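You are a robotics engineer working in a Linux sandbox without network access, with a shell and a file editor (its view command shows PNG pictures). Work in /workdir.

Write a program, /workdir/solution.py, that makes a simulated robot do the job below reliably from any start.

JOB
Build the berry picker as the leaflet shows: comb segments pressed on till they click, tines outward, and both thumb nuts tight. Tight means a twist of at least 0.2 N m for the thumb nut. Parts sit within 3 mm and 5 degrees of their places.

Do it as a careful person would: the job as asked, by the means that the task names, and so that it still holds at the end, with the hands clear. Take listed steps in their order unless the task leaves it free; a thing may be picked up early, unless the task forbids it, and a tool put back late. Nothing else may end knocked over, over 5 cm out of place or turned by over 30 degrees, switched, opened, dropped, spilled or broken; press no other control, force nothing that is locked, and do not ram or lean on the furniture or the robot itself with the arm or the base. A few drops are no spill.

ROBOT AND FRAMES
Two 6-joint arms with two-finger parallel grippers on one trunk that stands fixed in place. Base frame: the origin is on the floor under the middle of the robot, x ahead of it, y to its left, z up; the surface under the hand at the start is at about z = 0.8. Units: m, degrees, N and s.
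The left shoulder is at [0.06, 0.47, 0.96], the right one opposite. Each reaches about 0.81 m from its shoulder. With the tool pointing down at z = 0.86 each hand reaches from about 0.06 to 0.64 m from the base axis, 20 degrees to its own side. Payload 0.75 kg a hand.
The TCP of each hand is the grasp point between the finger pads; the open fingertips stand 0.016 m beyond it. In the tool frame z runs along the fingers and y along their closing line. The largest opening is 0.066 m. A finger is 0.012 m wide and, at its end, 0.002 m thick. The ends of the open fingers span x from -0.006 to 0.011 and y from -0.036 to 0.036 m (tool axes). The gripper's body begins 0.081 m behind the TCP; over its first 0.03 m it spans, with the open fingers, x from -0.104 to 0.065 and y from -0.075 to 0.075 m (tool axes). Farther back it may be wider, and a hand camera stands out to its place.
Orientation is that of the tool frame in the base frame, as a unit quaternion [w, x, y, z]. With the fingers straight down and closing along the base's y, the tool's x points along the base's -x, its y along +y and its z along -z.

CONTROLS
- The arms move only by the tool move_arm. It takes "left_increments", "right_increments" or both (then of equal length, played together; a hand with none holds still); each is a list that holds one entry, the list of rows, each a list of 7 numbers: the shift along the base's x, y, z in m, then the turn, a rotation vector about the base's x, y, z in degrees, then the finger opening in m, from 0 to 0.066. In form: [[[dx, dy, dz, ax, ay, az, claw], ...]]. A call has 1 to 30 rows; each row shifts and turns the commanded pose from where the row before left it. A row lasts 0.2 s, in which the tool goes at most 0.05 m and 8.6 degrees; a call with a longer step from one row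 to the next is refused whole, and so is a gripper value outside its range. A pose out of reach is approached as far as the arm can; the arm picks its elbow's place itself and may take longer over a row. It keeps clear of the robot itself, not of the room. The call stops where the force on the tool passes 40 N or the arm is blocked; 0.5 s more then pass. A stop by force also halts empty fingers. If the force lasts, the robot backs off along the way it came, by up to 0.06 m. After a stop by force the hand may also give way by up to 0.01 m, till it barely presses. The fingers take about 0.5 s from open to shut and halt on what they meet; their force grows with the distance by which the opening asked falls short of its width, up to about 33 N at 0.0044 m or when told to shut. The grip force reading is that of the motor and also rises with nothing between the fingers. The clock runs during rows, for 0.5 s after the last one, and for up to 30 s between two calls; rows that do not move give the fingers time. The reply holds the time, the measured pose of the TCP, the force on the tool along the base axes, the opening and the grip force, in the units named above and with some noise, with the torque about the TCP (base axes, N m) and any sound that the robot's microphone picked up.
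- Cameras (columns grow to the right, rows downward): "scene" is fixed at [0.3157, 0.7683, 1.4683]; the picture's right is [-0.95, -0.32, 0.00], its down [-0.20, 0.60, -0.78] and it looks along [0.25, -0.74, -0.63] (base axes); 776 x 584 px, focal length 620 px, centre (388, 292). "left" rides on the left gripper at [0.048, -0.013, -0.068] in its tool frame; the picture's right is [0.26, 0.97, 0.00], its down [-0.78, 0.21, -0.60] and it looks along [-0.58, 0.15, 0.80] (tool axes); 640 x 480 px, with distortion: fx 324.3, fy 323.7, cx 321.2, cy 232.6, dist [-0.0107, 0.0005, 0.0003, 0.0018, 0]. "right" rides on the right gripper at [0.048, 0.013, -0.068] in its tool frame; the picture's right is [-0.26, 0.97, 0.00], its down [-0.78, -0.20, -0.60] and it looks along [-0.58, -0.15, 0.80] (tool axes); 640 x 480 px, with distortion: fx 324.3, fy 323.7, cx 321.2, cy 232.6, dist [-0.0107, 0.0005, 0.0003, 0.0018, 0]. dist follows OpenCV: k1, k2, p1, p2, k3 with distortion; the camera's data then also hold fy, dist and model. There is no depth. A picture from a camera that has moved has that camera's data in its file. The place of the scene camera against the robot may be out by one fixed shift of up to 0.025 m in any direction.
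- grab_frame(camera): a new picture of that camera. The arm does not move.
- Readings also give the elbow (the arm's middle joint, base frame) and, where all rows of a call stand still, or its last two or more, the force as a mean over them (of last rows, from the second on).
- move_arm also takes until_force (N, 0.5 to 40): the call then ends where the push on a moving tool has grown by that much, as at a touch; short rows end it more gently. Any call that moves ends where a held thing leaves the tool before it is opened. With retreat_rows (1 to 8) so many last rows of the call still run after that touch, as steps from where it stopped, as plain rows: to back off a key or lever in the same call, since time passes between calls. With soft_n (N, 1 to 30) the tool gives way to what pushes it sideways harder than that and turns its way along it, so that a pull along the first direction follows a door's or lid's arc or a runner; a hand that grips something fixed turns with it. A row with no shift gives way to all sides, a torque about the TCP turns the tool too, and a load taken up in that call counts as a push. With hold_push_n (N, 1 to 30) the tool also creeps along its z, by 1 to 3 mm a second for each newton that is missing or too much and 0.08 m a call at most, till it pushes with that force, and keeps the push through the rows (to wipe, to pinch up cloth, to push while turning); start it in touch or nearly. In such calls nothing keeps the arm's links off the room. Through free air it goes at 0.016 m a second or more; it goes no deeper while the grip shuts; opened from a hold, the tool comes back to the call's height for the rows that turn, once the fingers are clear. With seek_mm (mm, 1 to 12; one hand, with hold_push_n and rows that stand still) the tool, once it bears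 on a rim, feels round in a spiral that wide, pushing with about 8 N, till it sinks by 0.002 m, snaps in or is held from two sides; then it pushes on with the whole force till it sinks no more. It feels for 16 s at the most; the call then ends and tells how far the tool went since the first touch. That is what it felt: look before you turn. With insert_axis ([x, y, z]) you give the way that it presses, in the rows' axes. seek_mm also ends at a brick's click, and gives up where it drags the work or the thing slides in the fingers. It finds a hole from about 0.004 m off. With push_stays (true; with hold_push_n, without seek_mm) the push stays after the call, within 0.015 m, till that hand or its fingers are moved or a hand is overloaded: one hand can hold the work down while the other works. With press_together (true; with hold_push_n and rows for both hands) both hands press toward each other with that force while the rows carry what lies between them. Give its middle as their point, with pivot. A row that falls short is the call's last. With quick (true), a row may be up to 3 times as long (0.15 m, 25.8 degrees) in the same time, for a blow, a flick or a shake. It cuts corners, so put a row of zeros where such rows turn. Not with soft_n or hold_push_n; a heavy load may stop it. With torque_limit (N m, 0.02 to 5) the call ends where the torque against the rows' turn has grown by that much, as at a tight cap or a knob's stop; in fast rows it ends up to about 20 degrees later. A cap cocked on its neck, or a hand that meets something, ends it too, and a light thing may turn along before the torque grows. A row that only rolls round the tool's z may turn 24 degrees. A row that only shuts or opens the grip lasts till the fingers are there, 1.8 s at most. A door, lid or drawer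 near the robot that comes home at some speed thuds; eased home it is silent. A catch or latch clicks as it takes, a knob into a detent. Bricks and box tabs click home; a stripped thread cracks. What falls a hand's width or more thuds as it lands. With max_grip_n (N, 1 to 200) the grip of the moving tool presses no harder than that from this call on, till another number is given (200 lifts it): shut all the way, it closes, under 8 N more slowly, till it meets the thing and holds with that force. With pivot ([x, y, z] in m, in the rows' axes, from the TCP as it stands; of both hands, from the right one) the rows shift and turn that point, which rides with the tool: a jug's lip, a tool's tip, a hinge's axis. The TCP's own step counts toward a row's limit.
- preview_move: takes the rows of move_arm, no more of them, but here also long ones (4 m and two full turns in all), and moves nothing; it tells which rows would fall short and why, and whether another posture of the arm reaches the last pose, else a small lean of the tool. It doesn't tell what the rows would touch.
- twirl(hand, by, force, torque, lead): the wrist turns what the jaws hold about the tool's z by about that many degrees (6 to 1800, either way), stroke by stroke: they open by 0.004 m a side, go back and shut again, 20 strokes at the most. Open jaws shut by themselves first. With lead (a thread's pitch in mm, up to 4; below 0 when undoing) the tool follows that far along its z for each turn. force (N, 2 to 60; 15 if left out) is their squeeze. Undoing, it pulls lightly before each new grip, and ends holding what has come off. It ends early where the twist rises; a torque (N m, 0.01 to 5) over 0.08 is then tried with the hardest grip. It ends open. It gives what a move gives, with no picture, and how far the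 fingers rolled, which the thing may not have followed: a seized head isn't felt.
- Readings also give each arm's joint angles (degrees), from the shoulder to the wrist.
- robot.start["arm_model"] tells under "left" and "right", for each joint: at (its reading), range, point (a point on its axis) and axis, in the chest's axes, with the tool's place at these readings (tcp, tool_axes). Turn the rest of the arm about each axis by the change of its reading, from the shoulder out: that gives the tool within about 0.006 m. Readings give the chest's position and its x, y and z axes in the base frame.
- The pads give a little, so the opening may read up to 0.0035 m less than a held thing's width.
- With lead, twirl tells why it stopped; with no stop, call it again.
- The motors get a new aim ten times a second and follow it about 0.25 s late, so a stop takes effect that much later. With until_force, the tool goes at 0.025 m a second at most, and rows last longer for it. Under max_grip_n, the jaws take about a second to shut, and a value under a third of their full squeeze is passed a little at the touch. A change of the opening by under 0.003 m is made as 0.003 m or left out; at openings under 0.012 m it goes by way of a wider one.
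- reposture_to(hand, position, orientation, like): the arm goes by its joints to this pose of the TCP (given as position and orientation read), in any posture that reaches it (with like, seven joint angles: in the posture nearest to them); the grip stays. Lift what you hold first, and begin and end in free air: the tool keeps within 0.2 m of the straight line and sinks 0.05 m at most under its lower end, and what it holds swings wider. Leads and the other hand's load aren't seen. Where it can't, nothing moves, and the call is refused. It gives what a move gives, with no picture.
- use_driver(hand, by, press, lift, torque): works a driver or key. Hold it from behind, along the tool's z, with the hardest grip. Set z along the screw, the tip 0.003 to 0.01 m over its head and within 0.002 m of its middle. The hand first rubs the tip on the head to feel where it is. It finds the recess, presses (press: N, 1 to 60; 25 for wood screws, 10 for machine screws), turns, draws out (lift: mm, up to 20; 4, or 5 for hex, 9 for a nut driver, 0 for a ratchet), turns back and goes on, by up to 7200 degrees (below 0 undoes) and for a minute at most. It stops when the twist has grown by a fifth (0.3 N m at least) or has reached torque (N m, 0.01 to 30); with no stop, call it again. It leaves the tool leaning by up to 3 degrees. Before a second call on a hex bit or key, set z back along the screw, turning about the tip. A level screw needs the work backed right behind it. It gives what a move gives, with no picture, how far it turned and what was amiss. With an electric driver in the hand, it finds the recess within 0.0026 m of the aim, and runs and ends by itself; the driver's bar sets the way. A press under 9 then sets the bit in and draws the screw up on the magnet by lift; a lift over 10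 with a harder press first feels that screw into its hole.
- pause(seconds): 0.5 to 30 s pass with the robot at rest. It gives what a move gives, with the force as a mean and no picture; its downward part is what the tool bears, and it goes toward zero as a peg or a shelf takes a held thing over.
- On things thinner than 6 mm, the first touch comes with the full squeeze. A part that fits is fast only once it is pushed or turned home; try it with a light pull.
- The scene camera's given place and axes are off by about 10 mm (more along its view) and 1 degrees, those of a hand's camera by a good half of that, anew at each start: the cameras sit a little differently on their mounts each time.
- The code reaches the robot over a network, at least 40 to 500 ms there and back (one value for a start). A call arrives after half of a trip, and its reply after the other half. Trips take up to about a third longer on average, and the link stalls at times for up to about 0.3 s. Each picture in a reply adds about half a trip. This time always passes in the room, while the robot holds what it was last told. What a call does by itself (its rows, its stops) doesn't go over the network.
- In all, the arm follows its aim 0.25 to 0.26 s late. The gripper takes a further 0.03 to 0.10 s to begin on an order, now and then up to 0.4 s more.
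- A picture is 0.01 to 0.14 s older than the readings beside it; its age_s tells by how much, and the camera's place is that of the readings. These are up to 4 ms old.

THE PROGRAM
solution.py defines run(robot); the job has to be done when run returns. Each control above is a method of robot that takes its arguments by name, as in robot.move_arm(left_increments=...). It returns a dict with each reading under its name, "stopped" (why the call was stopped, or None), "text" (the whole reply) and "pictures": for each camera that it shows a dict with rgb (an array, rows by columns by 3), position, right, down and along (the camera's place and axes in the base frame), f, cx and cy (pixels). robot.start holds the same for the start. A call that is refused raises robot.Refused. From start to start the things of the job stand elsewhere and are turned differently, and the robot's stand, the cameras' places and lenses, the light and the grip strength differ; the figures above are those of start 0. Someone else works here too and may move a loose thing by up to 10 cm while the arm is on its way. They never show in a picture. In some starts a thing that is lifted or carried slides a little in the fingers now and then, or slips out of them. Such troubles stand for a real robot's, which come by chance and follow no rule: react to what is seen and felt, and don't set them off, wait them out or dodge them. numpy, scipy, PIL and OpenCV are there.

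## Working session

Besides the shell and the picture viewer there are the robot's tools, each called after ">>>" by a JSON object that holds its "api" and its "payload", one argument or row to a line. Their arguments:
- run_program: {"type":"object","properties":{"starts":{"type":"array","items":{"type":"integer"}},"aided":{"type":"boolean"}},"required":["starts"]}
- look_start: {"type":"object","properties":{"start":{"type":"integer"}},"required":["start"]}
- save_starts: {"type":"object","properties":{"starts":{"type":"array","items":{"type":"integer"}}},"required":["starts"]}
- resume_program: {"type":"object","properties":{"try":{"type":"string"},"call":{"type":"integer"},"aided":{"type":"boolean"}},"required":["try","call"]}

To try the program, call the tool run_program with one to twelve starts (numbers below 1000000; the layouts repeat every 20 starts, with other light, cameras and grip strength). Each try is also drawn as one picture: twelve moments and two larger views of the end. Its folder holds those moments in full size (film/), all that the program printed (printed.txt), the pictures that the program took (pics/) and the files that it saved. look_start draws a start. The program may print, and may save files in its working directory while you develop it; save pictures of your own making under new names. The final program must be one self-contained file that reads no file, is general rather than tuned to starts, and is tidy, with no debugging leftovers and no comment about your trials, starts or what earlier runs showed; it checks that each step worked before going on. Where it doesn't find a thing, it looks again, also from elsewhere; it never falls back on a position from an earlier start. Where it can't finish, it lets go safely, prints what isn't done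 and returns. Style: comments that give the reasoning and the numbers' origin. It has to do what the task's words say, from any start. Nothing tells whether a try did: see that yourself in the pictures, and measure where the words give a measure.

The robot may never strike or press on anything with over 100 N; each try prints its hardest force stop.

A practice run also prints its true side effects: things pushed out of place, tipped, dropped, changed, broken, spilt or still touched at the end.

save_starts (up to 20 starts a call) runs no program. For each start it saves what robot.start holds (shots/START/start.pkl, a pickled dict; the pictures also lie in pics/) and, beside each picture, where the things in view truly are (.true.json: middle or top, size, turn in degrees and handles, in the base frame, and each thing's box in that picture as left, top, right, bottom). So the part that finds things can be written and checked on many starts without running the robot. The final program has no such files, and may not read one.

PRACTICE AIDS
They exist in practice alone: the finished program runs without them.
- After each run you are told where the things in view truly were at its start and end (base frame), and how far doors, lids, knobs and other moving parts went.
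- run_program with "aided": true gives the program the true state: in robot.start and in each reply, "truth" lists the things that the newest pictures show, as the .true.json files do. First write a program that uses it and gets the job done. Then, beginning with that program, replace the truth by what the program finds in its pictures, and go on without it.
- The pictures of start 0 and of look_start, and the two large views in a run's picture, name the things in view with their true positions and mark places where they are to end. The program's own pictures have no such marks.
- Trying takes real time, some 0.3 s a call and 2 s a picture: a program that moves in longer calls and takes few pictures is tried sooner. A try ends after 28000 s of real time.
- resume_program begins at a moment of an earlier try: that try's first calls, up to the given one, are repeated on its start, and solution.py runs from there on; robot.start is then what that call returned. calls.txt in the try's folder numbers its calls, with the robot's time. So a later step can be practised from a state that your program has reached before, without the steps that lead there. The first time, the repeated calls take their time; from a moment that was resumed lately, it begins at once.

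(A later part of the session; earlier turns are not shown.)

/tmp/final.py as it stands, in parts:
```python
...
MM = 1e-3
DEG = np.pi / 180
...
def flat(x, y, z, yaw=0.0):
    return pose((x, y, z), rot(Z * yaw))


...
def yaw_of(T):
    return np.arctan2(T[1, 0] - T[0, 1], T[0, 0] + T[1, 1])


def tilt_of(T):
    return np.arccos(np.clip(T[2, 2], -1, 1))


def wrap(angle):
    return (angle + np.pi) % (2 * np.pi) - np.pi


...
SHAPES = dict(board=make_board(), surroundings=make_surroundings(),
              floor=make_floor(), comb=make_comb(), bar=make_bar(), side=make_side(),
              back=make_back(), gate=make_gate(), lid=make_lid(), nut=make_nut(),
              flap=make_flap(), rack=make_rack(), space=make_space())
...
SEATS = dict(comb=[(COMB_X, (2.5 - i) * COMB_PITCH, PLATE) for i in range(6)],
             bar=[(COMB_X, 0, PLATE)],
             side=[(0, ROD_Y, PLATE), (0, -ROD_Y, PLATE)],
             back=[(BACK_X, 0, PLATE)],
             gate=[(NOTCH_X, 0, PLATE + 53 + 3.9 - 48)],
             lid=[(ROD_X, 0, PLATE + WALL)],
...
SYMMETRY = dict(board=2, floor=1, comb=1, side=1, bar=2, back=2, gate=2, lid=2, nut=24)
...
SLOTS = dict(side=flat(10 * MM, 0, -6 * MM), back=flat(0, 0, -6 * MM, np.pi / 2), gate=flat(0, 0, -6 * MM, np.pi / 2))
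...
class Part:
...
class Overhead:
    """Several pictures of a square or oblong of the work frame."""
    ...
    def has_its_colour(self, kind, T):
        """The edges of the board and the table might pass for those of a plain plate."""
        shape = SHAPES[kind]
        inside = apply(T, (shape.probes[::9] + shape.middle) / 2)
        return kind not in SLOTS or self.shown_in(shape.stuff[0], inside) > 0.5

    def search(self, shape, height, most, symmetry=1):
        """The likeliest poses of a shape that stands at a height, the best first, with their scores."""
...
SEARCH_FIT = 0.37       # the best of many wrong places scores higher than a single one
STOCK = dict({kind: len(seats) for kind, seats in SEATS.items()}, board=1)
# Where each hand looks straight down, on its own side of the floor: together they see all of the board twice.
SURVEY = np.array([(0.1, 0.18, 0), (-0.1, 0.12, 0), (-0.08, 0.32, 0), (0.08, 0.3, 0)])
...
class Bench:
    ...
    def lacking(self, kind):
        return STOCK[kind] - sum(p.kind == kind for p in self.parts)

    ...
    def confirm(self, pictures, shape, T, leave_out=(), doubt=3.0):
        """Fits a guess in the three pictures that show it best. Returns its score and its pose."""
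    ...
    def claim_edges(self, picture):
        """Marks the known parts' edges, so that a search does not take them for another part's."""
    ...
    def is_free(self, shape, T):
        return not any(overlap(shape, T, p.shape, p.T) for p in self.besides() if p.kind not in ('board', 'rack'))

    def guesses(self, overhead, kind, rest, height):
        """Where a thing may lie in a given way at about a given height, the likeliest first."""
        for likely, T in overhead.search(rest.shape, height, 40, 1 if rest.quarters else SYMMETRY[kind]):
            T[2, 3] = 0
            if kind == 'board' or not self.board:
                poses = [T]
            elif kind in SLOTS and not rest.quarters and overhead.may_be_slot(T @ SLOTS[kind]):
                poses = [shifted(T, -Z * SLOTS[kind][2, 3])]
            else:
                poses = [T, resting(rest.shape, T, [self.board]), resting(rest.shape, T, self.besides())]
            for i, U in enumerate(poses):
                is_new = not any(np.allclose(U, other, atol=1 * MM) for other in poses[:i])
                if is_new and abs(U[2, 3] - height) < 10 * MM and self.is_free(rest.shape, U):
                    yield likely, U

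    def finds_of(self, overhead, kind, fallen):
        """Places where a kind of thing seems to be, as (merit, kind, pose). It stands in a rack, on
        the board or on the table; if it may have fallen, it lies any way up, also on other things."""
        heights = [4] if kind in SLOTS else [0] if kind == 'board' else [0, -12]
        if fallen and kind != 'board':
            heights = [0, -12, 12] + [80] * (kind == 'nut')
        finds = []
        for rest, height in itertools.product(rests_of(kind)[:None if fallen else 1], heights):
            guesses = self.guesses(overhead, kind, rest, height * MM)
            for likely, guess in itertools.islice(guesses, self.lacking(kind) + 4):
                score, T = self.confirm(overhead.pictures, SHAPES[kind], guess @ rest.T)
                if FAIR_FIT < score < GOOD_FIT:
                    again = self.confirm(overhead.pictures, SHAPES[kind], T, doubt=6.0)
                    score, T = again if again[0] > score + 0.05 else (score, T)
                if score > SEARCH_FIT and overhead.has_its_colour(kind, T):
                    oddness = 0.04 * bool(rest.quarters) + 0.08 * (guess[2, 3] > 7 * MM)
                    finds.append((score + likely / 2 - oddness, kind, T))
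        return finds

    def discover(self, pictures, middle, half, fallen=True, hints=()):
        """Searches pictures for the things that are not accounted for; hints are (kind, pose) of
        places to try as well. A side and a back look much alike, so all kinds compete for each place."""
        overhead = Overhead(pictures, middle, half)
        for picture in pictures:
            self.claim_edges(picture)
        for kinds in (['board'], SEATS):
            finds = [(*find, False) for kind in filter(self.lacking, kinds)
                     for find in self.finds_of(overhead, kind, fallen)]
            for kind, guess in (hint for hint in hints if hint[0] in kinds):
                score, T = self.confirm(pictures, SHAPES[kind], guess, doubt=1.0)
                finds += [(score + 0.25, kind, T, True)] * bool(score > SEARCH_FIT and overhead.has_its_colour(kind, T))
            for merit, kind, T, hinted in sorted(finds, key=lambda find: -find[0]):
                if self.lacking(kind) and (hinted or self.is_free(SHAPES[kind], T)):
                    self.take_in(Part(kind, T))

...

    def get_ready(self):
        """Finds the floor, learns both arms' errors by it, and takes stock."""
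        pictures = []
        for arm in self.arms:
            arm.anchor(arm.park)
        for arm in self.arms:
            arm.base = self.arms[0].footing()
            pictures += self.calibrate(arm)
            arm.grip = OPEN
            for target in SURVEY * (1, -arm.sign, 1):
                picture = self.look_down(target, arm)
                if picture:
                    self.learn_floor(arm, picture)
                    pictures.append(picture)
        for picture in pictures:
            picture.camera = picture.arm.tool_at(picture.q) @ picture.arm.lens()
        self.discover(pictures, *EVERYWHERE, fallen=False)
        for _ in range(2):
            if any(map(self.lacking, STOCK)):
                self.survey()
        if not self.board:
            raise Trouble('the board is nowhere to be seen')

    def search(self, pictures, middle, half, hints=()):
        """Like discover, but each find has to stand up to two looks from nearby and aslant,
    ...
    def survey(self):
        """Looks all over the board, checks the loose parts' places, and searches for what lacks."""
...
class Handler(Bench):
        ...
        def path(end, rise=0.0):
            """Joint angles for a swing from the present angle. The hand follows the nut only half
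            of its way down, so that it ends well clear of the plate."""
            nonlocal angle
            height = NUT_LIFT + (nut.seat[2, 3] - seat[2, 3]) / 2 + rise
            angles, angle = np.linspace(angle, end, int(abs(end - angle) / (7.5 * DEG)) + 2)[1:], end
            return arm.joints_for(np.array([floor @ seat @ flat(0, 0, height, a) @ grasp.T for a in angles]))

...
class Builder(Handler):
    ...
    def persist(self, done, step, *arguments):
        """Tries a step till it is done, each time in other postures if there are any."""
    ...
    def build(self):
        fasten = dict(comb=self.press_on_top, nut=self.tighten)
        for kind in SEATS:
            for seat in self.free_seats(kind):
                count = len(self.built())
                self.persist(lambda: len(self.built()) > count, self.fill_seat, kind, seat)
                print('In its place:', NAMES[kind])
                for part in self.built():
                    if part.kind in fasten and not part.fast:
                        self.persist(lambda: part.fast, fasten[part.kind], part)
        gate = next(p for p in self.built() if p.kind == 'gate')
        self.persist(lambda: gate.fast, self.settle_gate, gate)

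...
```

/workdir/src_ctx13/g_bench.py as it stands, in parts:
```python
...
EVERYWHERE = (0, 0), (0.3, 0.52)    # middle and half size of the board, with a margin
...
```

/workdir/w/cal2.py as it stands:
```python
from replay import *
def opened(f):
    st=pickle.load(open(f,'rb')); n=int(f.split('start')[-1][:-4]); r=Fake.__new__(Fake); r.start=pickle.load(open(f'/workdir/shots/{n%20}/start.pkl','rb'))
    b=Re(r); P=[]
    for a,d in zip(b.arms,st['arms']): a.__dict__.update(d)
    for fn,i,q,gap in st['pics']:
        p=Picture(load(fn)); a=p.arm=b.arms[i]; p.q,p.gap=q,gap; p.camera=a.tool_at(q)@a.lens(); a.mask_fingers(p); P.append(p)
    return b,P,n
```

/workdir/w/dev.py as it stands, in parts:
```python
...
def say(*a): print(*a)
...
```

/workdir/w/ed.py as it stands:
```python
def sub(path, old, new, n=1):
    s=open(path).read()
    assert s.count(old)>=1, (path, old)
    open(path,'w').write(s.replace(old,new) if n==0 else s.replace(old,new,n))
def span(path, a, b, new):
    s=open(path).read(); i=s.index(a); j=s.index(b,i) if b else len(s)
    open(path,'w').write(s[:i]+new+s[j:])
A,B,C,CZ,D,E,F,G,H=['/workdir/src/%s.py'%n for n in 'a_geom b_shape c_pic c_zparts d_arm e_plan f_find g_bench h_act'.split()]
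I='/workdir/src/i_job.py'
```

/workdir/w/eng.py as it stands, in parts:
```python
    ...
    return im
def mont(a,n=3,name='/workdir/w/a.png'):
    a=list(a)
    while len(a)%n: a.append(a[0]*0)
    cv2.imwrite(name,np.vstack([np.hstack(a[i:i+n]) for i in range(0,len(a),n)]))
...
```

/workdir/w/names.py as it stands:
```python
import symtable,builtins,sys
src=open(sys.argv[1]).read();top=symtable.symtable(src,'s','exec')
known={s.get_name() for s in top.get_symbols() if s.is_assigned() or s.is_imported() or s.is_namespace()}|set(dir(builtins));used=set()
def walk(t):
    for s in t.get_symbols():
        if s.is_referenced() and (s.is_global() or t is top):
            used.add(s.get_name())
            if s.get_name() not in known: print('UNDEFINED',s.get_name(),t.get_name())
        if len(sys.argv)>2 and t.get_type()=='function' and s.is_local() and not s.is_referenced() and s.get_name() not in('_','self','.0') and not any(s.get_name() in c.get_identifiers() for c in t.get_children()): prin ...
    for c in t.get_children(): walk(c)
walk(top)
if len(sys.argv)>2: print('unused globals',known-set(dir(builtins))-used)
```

```bash
cd /workdir && cp -r src src_ctx14 && cat > /tmp/e.py <<'EOF'
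import sys; sys.path.insert(0,'/workdir/w')
from ed import *
sub(G, """STOCK = dict({kind: len(seats) for kind, seats in SEATS.items()}, board=1)
""", """BOARD_MATCH = 0.53      # the board's outline matches its stencil by over 0.65, other long edges by under 0.45
""")
sub(G, "return STOCK[kind] - sum", "return len(SEATS[kind]) - sum")
sub(G, """            if kind == 'board' or not self.board:
                poses = [T]
            elif kind in SLOTS and""", """            if kind in SLOTS and""")
sub(G, """        heights = [4] if kind in SLOTS else [0] if kind == 'board' else [0, -12]
        if fallen and kind != 'board':
""", """        heights = [4] if kind in SLOTS else [0, -12]
        if fallen:
""")
span(G, "    def discover(self", "    def get_ready(self)", '''    def find_board(self, overhead):
        """Only the stencil tells the board: a fit scores as well where the table's edges stand in
        for some of its own."""
        match, T = overhead.search(SHAPES['board'], 0, 1, SYMMETRY['board'])[0]
        if match > BOARD_MATCH:
            T = self.confirm(overhead.pictures, SHAPES['board'], T)[1]
            say('found board', '%.2f' % match, (T[:3, 3] / MM).round(), round(yaw_of(T) / DEG))
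            self.board = Part('board', flat(*T[:2, 3], 0, wrap(2 * yaw_of(T)) / 2))
            self.parts += [self.board, Part('surroundings', self.board.T)]
        return self.board

    def discover(self, pictures, middle, half, fallen=True, hints=()):
        """Searches pictures for the parts that are not accounted for; hints are (kind, pose) of
        places to try as well. A side and a back look much alike, so all kinds compete for each place.
        The board comes first, as no hand may go near a part till it is known what stands about."""
        overhead = Overhead(pictures, middle, half)
        if not (self.board or self.find_board(overhead)):
            return
        for picture in pictures:
            self.claim_edges(picture)
        finds = [(*find, False) for kind in filter(self.lacking, SEATS)
                 for find in self.finds_of(overhead, kind, fallen)]
        for kind, guess in hints:
            score, T = self.confirm(pictures, SHAPES[kind], guess, doubt=1.0)
            finds += [(score + 0.25, kind, T, True)] * bool(score > SEARCH_FIT and overhead.has_its_colour(kind, T))
        for _, kind, T, hinted in sorted(finds, key=lambda find: -find[0]):
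            if self.lacking(kind) and (hinted or self.is_free(SHAPES[kind], T)):
                say('found', kind, '%.2f' % _, (T[:3, 3] / MM).round(), round(yaw_of(T) / DEG), round(tilt_of(T) / DEG))
                self.take_in(Part(kind, T))
            else: say('      no', kind, '%.2f' % _, (T[:3, 3] / MM).round(), round(yaw_of(T) / DEG), round(tilt_of(T) / DEG))

    def take_in(self, part):
        """A thin part that stands a little above the board tells where its rack is."""
        self.parts.append(part)
        if part.kind in SLOTS and 3 * MM < part.T[2, 3] < 7.5 * MM and tilt_of(part.T) < 10 * DEG:
            rack = Part('rack', part.T @ SLOTS[part.kind])
            self.parts = [p for p in self.parts
                          if p.kind != 'rack' or np.linalg.norm(p.T[:3, 3] - rack.T[:3, 3]) > 0.03] + [rack]

''')
sub(G, '''"""Finds the floor, learns both arms' errors by it, and takes stock."""''', '''"""Finds the floor, learns both arms' errors by it, and has a first look for the parts."""''')
sub(G, """        for _ in range(2):
            if any(map(self.lacking, STOCK)):
                self.survey()
        if not self.board:
""", """
    def take_stock(self):
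        \"\"\"Looks again for what the first look has not shown.\"\"\"
        for _ in range(2):
            if any(map(self.lacking, SEATS)):
                self.survey()
        if not self.board:
""")
sub(I, """        fasten = dict(comb=self.press_on_top, nut=self.tighten)
""", """        self.persist(lambda: not any(map(self.lacking, SEATS)), self.take_stock)
        fasten = dict(comb=self.press_on_top, nut=self.tighten)
""")
EOF
python /tmp/e.py && grep -n "STOCK" -r src w/*.py | grep -v final_v | head; cat w/final.py; cat w/t82.py; cat w/eng.py | head -40
```

```text
w/t40.py:14:    print(s,'lacking',[k for k in STOCK if b.lacking(k)],o,round(time.time()-t0,1),flush=True)
import ast, glob, re
src = open('/workdir/src/y_head.txt').read() + '\n\n\n'.join(open(f).read().strip('\n') for f in sorted(glob.glob('/workdir/src/[a-z]_*.py'))) + '\n'
DEV = {'say', 'note', 'report', 'checkpoint', 'nut_report', 'on_trouble'}
def dev(s): return isinstance(s, ast.Expr) and isinstance(s.value, ast.Call) and getattr(s.value.func, 'id', None) in DEV
drop = set()
for n in ast.walk(ast.parse(src)):
    if dev(n): drop |= set(range(n.lineno, n.end_lineno + 1))
L = src.split('\n')
for i in drop: assert re.match(r'\s*((if .*|else): )?(%s)\(' % '|'.join(DEV), L[i - 1]), L[i - 1]
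out = '\n'.join(l for i, l in enumerate(L, 1) if i not in drop).replace('Refused as e:', 'Refused:')
out = re.sub(r'\n{4,}', '\n\n\n', out)
ast.parse(out)
open(__import__('sys').argv[1], 'w').write(out)
print(len(out.split('\n')), 'lines; too long:', [i for i, l in enumerate(out.split('\n'), 1) if len(l) > 120])
from replay import *
eng.say=eng.note=lambda *a:None
class Stop(BaseException): pass
def disc(s,pictures,*a,**k): s.pics=pictures; raise Out()
Re.discover=disc
runs=sorted(glob.glob('/workdir/runs/03[89]_*')+glob.glob('/workdir/runs/04[0-5]_*'))[::-1][int(sys.argv[1])::2]
for run in runs:
    out='cals/'+run.split('/')[-1]+'.pkl'
    if os.path.exists(out): continue
    try: b=replay(run)
    except Exception as e: print(run,e); continue
    if not hasattr(b,'pics'): print(run,'no'); continue
    files=Fake(run).files
    pickle.dump(dict(arms=[{k:v for k,v in a.__dict__.items() if k not in('robot','reply')} for a in b.arms],pics=[(files[ALL.index(p)],b.arms.index(p.arm),p.q,p.gap) for p in b.pics]),open(out,'wb'))
import glob,os,pickle
for f in sorted(glob.glob('/workdir/src/[a-x]_*.py')): exec(compile(open(f).read(),f,'exec'))
np.set_printoptions(precision=2,suppress=True,linewidth=200)
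def draw(pic,items,scale=2,crop=None,img=None):
    im=cv2.resize(pic.rgb[:,:,::-1].astype(np.uint8),None,fx=scale,fy=scale,interpolation=cv2.INTER_CUBIC)
    allp=[]
    for k,(sh,T) in enumerate(items):
        keep,pts,px,n,rim=visible_edges(pic,sh,T,[x for j,x in enumerate(items) if j!=k])
        allp.append(px)
        for p,nn,r in zip(px,n,rim):
            q=(p+0.5)*scale-0.5;t=nn[::-1]*(1,-1)*2
            cv2.line(im,tuple(((q-t)*16).astype(int)),tuple(((q+t)*16).astype(int)),(255,255,0) if r else (255,0,255),1,cv2.LINE_AA,4)
    if crop is not None:
        allp=np.vstack(allp[:1]); c=(allp.min(0)+allp.max(0))/2*scale if len(allp) else np.array([320,240])*scale
        x=int(np.clip(c[0]-crop[0]/2,0,im.shape[1]-crop[0]));y=int(np.clip(c[1]-crop[1]/2,0,im.shape[0]-crop[1]))
        im=im[y:y+crop[1],x:x+crop[0]]
    return im
def mont(a,n=3,name='/workdir/w/a.png'):
    a=list(a)
    while len(a)%n: a.append(a[0]*0)
    cv2.imwrite(name,np.vstack([np.hstack(a[i:i+n]) for i in range(0,len(a),n)]))
exec(compile(open('/workdir/w/dev.py').read(),'/workdir/w/dev.py','exec')); plain_photo=_photo
```

```bash
cd /workdir && grep -n "claimed" src/*.py; cat > w/t84.py <<'EOF'
from cal2 import *
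eng.say=eng.note=lambda *a:None
import time
for f in sorted(glob.glob('cals/*.pkl'))[::-1][int(sys.argv[1])::2]:
    t=time.time()
    try: b,P,n=opened(f)
    except Exception as e: print(f,e); continue
    b.discover(P,*EVERYWHERE,fallen=False)
    print(n,'board',b.board and (b.board.T[:2,3]/MM).round().astype(int),b.board and round(yaw_of(b.board.T)/DEG,1),'lacking',{k:b.lacking(k) for k in SEATS if b.lacking(k)},round(time.time()-t),flush=True)
EOF
cd w; (OMP_NUM_THREADS=1 timeout 550 python t84.py 0 > /tmp/t84_0.txt 2>&1 &) ; OMP_NUM_THREADS=1 timeout 550 python t84.py 1 > /tmp/t84_1.txt 2>&1; sleep 5; cat /tmp/t84_?.txt
```

```text
src/c_pic.py:15:        self.claimed = np.zeros(self.rgb.shape[:2], np.uint8)   # on an edge of something known
src/c_pic.py:102:    worth *= 1 - 0.7 * picture.sample(line[:, 3:-3], picture.claimed)
src/g_bench.py:269:                cv2.line(picture.claimed, *ends, 1, 3)
3011 board [21  0] -0.1 lacking {} 26
3009 board [19  1] -0.1 lacking {} 23
3007 board [20 -2] -0.0 lacking {} 25
3005 board [20  0] 0.1 lacking {} 25
3003 board [20  0] 0.1 lacking {} 22
3001 board [19  1] 0.1 lacking {} 22
219 board [20  0] -0.0 lacking {} 24
215 board [19  0] 0.1 lacking {} 24
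210 board [20  0] 0.0 lacking {} 23
205 board [20  0] 0.1 lacking {'side': 1} 25
203 board [20  0] -0.1 lacking {} 24
201 board [20  1] 0.2 lacking {} 22
199 board [20  0] 0.1 lacking {} 24
196 board [20 -2] 0.2 lacking {} 23
191 board [20 -1] 0.1 lacking {} 27
188 board [21 -1] -0.1 lacking {} 26
185 board [20  0] 0.0 lacking {} 24
182 board [20  0] 0.1 lacking {} 25
2018 board [20 -1] 0.0 lacking {} 25
172 board [20  0] -0.1 lacking {} 26
165 board [20  1] 0.2 lacking {} 26
161 board [21  1] 0.1 lacking {} 26
3010 board [20  0] -0.1 lacking {} 25
3008 board [20  0] 0.1 lacking {} 22
3006 board [20  0] 0.2 lacking {'comb': 1} 24
3004 board [20  0] 0.1 lacking {} 25
3002 board [20  0] 0.1 lacking {} 22
3000 board [20  1] 0.0 lacking {} 23
217 board [20  0] 0.1 lacking {} 25
212 board [20 -1] -0.1 lacking {} 24
208 board [20  0] -0.0 lacking {} 23
204 board [20  0] 0.1 lacking {} 22
202 board [21 -1] -0.1 lacking {} 25
200 board [20  1] 0.1 lacking {} 23
197 board [20  0] -0.1 lacking {} 22
193 board [20 -1] 0.1 lacking {} 23
190 board [20  0] -0.1 lacking {} 27
187 board [20 -1] 0.1 lacking {} 26
183 board [20 -2] 0.1 lacking {} 25
180 board [20  0] -0.1 lacking {} 26
174 board [20  0] 0.1 lacking {} 26
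169 board [19 -1] 0.2 lacking {} 25
164 board [20  0] 0.1 lacking {} 26
2035 board [20  0] 0.0 lacking {} 26
```

```bash
cd /workdir && python w/final.py solution.py && python w/names.py solution.py && cp solution.py w/final_v4.py && diff w/final_v3.py w/final_v4.py
cat w/chk040.py; sed -n 1,60p w/dry.py; df -h /workdir | tail -1; du -sh runs
```

```text
2641 lines; too long: []
1580c1580
< STOCK = dict({kind: len(seats) for kind, seats in SEATS.items()}, board=1)
---
> BOARD_MATCH = 0.53      # the board's outline matches its stencil by over 0.65, other long edges by under 0.45
1610c1610
<         return STOCK[kind] - sum(p.kind == kind for p in self.parts)
---
>         return len(SEATS[kind]) - sum(p.kind == kind for p in self.parts)
1842,1844c1842
<             if kind == 'board' or not self.board:
<                 poses = [T]
<             elif kind in SLOTS and not rest.quarters and overhead.may_be_slot(T @ SLOTS[kind]):
---
>             if kind in SLOTS and not rest.quarters and overhead.may_be_slot(T @ SLOTS[kind]):
1856,1857c1854,1855
<         heights = [4] if kind in SLOTS else [0] if kind == 'board' else [0, -12]
<         if fallen and kind != 'board':
---
>         heights = [4] if kind in SLOTS else [0, -12]
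>         if fallen:
1871a1870,1879
>     def find_board(self, overhead):
>         """Only the stencil tells the board: a fit scores as well where the table's edges stand in
>         for some of its own."""
>         match, T = overhead.search(SHAPES['board'], 0, 1, SYMMETRY['board'])[0]
>         if match > BOARD_MATCH:
>             T = self.confirm(overhead.pictures, SHAPES['board'], T)[1]
>             self.board = Part('board', flat(*T[:2, 3], 0, wrap(2 * yaw_of(T)) / 2))
>             self.parts += [self.board, Part('surroundings', self.board.T)]
>         return self.board
> 
1873,1874c1881,1883
<         """Searches pictures for the things that are not accounted for; hints are (kind, pose) of
<         places to try as well. A side and a back look much alike, so all kinds compete for each place."""
---
>         """Searches pictures for the parts that are not accounted for; hints are (kind, pose) of
>         places to try as well. A side and a back look much alike, so all kinds compete for each place.
>         The board comes first, as no hand may go near a part till it is known what stands about."""
1875a1885,1886
>         if not (self.board or self.find_board(overhead)):
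>             return
1878,1886c1889,1896
<         for kinds in (['board'], SEATS):
<             finds = [(*find, False) for kind in filter(self.lacking, kinds)
<                      for find in self.finds_of(overhead, kind, fallen)]
<             for kind, guess in (hint for hint in hints if hint[0] in kinds):
<                 score, T = self.confirm(pictures, SHAPES[kind], guess, doubt=1.0)
<                 finds += [(score + 0.25, kind, T, True)] * bool(score > SEARCH_FIT and overhead.has_its_colour(kind, T))
<             for _, kind, T, hinted in sorted(finds, key=lambda find: -find[0]):
<                 if self.lacking(kind) and (hinted or self.is_free(SHAPES[kind], T)):
<                     self.take_in(Part(kind, T))
---
>         finds = [(*find, False) for kind in filter(self.lacking, SEATS)
>                  for find in self.finds_of(overhead, kind, fallen)]
>         for kind, guess in hints:
>             score, T = self.confirm(pictures, SHAPES[kind], guess, doubt=1.0)
>             finds += [(score + 0.25, kind, T, True)] * bool(score > SEARCH_FIT and overhead.has_its_colour(kind, T))
>         for _, kind, T, hinted in sorted(finds, key=lambda find: -find[0]):
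>             if self.lacking(kind) and (hinted or self.is_free(SHAPES[kind], T)):
>                 self.take_in(Part(kind, T))
1888a1899
>         """A thin part that stands a little above the board tells where its rack is."""
1890,1893c1901
<         if part.kind == 'board':
<             self.board, part.T = part, flat(*part.T[:2, 3], 0, wrap(2 * yaw_of(part.T)) / 2)
<             self.parts.append(Part('surroundings', part.T))
<         elif part.kind in SLOTS and 3 * MM < part.T[2, 3] < 7.5 * MM and tilt_of(part.T) < 10 * DEG:
---
>         if part.kind in SLOTS and 3 * MM < part.T[2, 3] < 7.5 * MM and tilt_of(part.T) < 10 * DEG:
1899c1907
<         """Finds the floor, learns both arms' errors by it, and takes stock."""
---
>         """Finds the floor, learns both arms' errors by it, and has a first look for the parts."""
1914a1923,1925
> 
>     def take_stock(self):
>         """Looks again for what the first look has not shown."""
1916c1927
<             if any(map(self.lacking, STOCK)):
---
>             if any(map(self.lacking, SEATS)):
2574a2586
>         self.persist(lambda: not any(map(self.lacking, SEATS)), self.take_stock)
import numpy as np, json, glob, cv2
# bar, side, side, gate, lid, 6 combs, 2 nuts : (x,y mm, yaw)
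D={
1001:"386 -62 -86;444 -120 -86;436 2 -86;410 -60 93;451 -58 94;351 -110 -86;349 -92 -86;344 -20 -86;345 -38 -86;347 -56 -86;348 -74 -86;447 3;455 -119",
1002:"364 -38 -93;414 -102 -94;421 20 -93;387 -39 87;429 -42 -93;326 -27 -93;325 -45 -93;324 -63 -93;323 -81 -93;327 9 -93;326 -9 -93;426 -103;432 19",
1003:"368 -43 -92;424 17 -92;420 -106 -92;393 -44 88;433 -45 88;329 -69 -92;331 3 -92;329 -51 -92;328 -87 -92;330 -33 -92;330 -15 -92;432 -107;436 16",
1004:"371 -42 -91;423 -105 -92;427 18 -91;396 -41 88;436 -43 89;331 -87 -91;332 -51 -91;332 -69 -91;333 -15 -91;333 3 -91;332 -33 -91;438 18;435 -105",
1005:"384 -48 102;423 23 -78;449 -96 -78;407 -42 102;448 -34 -78;355 -100 -78;344 -48 -78;348 -65 -78;336 -12 -78;351 -83 -78;340 -30 -78;435 26;460 -95",
1008:"365 -34 -91;418 -97 -91;420 26 -91;389 -35 88;430 -36 89;325 -79 -91;326 -61 -91;327 -7 -91;327 11 -91;326 -25 -91;326 -43 -91;431 26;429 -97",
1010:"399 -4 -88;456 -62 -88;451 61 -87;424 -3 -88;464 0 -88;360 4 -88;361 -14 -88;358 40 -88;359 22 -88;361 -32 -88;362 -50 -88;462 61;467 -62",
1011:"368 -30 -85;416 37 -85;426 -86 -86;392 -28 95;433 -23 95;333 -77 -85;330 -41 -85;327 -6 -85;332 -59 -85;325 12 -85;329 -23 -85;438 -85;428 38",
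1013:"355 22 91;410 -38 -89;408 85 -88;379 21 91;421 24 91;317 -23 -89;317 13 -89;317 -5 -89;316 49 -89;316 31 -89;315 67 -89;419 85;422 -38",
1015:"389 29 -109;460 70 -109;421 -46 -110;412 19 -109;451 8 71;343 16 -109;367 84 -109;337 -1 -109;361 67 -109;349 33 -109;355 50 -109;471 66;431 -51",
1017:"386 -11 92;441 -71 -88;438 52 -88;409 -11 -89;451 -9 91;348 -39 -89;347 -3 -89;346 33 -89;348 -57 -89;347 -21 -89;346 15 -89;450 52;453 -71",
1019:"371 -42 -88;427 -101 -88;423 22 -88;395 -39 92;437 -39 -88;334 -88 -88;334 -70 -88;332 -34 -88;332 -16 -88;333 -52 -88;331 2 -88;435 22;439 -101"}
N=['bar','side','side','gate','lid']+['comb']*6+['nut']*2; tiles=[]
for s,t in D.items():
    R=[list(map(float,x.split())) for x in t.split(';')]; P=np.array([r[:2] for r in R])
    cy=np.argsort(np.argsort(P[5:11,1])); sg=lambda i,j:np.sign(P[i,1]-P[j,1])*61.5
    M=np.array([(-54,0),(0,sg(1,2)),(0,sg(2,1)),(-30,0),(11.5,0)]+[(-92.5,(k-2.5)*18) for k in cy]+[(11.5,sg(11,12)),(11.5,sg(12,11))])
    p,m=P[:,0]+1j*P[:,1],M[:,0]+1j*M[:,1]; k=np.arange(5,13)
    r=((p[k]-p[k].mean())*np.conj(m[k]-m[k].mean())).sum(); r/=abs(r)
    e=(p-p[k].mean())/r+m[k].mean()-m; yaw=np.degrees(np.angle(r))
    ye=[abs((x[2]+90-yaw+90)%180-90) for x in R[:11]]
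    print(s,'turn %.0f'%yaw,'gate %.1f %.1f'%(e[3].real,e[3].imag),'others max %.1f'%np.abs(np.delete(e,3)).max(),'yaw max %.1f'%max(ye))
    best=None
    for f in sorted(glob.glob(f'runs/040_start{s}/pics/*.json'),key=lambda f:int(f.split('/')[-1].split('_')[0])):
        if 'true' in f or 'scene' in f: continue
        j=json.load(open(f)); c=np.array(j['position'])*1000
        if 990<c[2]<1040 and 40<np.hypot(*(c[:2]-P[3]))<120:
            im=cv2.imread(f[:-5]+'.png'); a=im.astype(float)+12
            red=(a[...,2]/a[...,1]>1.7).mean(); ye=((a[...,1]/a[...,0]>2)).mean()
            if red>.04 and ye>.005: best=im; break
    tile=cv2.resize(best[:330,100:540],(330,248)) if best is not None else np.zeros((248,330,3),np.uint8)
    cv2.putText(tile,str(s),(4,18),0,.6,(255,255,255),2); tiles.append(tile)
cv2.imwrite('w/a.png',np.vstack([np.hstack(tiles[i:i+4]) for i in (0,4,8)]))
# plan-only dry run over layouts
from eng import *
import eng,sys,time,pickle
class R:
    pass
class Dry(Builder):
    def travel(s,arm,q):
        if plan_way(arm,q,s.besides()) is None: s.log.append('NOWAY')
        arm.q=q
    def take_hold(s,part,c):
        arm=c.arm;tool=c.start@c.grasp.T;arm.grip=arm.gap=OPEN
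        s.go(arm,raised(arm,arm.joints_for(tool),tool[2,3]+.055))
        arm.load=part;arm.carry=c;arm.hold=inv(c.grasp.T);arm.gap=c.grasp.width;arm.grip=0;arm.q=arm.joints_for(tool)
        s.log.append('%s%s%.0f'%(part.kind[:3:2],arm.name[0].upper(),c.cost));s.lifts+=1
    def lift(s,arm,rise): arm.q=arm.joints_for(shifted(arm.tool,Z*rise))
    def touch(s,arm,tool,corner): arm.q=arm.joints_for(tool);arm.gap=arm.grip=0;s.t0=tool;s.log.append('DRAW%s'%(apply(tool,corner)/MM).round())
    def find_again(s,p):
        a=min(s.arms,key=lambda a:a.tool[2,3]);w=(a.end[:3,3]-s.t0[:3,3])*(1,1,0);w-=unit(w)*.012;p.T=shifted(p.T,w);s.log.append(str((w[:2]/MM).round()))
    def sight_load(s,*a): return True
    def sight_floor(s,*a): return s.floor.T
    def inspect(s,*a): pass
    def let_go(s,arm): arm.gap=arm.grip=arm.gap+.01;s.lift(arm,.04)
    def drag(s,arm,way):
        T=shifted(arm.tool,way);s.log.append('[drag %.0f%s]'%(np.linalg.norm(way)/MM,'' if min(arm_room(arm,q,.02,[p for p in s.besides() if p.seat is None and p.kind not in('floor','gate')]) for q in arm.joints_for(glide(arm.tool,T)))>.004 else ' HIT'));arm.q=arm.joints_for(T);return pose(way)
    def put_down(s,arm,T,anyhow=False):
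        s.check_reach(arm,T@inv(arm.hold));s.go(arm,arm.joints_for(shifted(T@inv(arm.hold),Z*.03)));arm.load.T=T;arm.load=None;s.log[-1]+='>'
    def build_in(s,arm,place):
        p=arm.load;seat=arm.carry.seat;F=s.floor.T;s.check_reach(arm,F@seat@inv(arm.hold))
        s.go(arm,arm.joints_for(way_in(p.kind,F@place)[0]@inv(place)@seat@inv(arm.hold)))
        arm.q=arm.joints_for(F@seat@inv(arm.hold))
eng.say=lambda *a:None
Arm.photo=Arm.relax=lambda s:None
Arm.push=lambda *a:None
def _b(s,p,*a): s.q=p[-1];s.end=s.tool
Arm.line=lambda *a,**k:None
Arm.bear_along=_b
def dry(i):
    r=R();r.start=pickle.load(open(f'/workdir/shots/{i}/start.pkl','rb'));b=Dry(r);F=true_layout(b,i);b.log=[];b.lifts=0
    for a in b.arms: a.base=inv(F);a.q=a.park
    return b
if __name__=='__main__':
  for i in map(int,sys.argv[1].split(',')):
    b=dry(i);t0=time.time()
    for kind in SEATS:
        for seat in b.free_seats(kind):
            try: b.fill_seat(kind,seat)
            except Trouble as e:
                b.log.append('!!%s!!'%e)
                for a in b.arms: a.load=None
    for n in b.built():
        if n.kind=='nut':
            p=plan_strokes(b.arms,b.floor.T@pose(np.r_[n.seat[:2,3],.0815]),b.besides(n));b.log.append('%s%d/%.0f'%(p[0].name[0],p[1].lean,(p[2]-p[3])/DEG) if p else 'NOTURN')
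    print(i,b.lifts,' '.join(b.log),round(time.time()-t0),flush=True)
/dev/vda        252G   15G   67G  18% /
13G	runs
```

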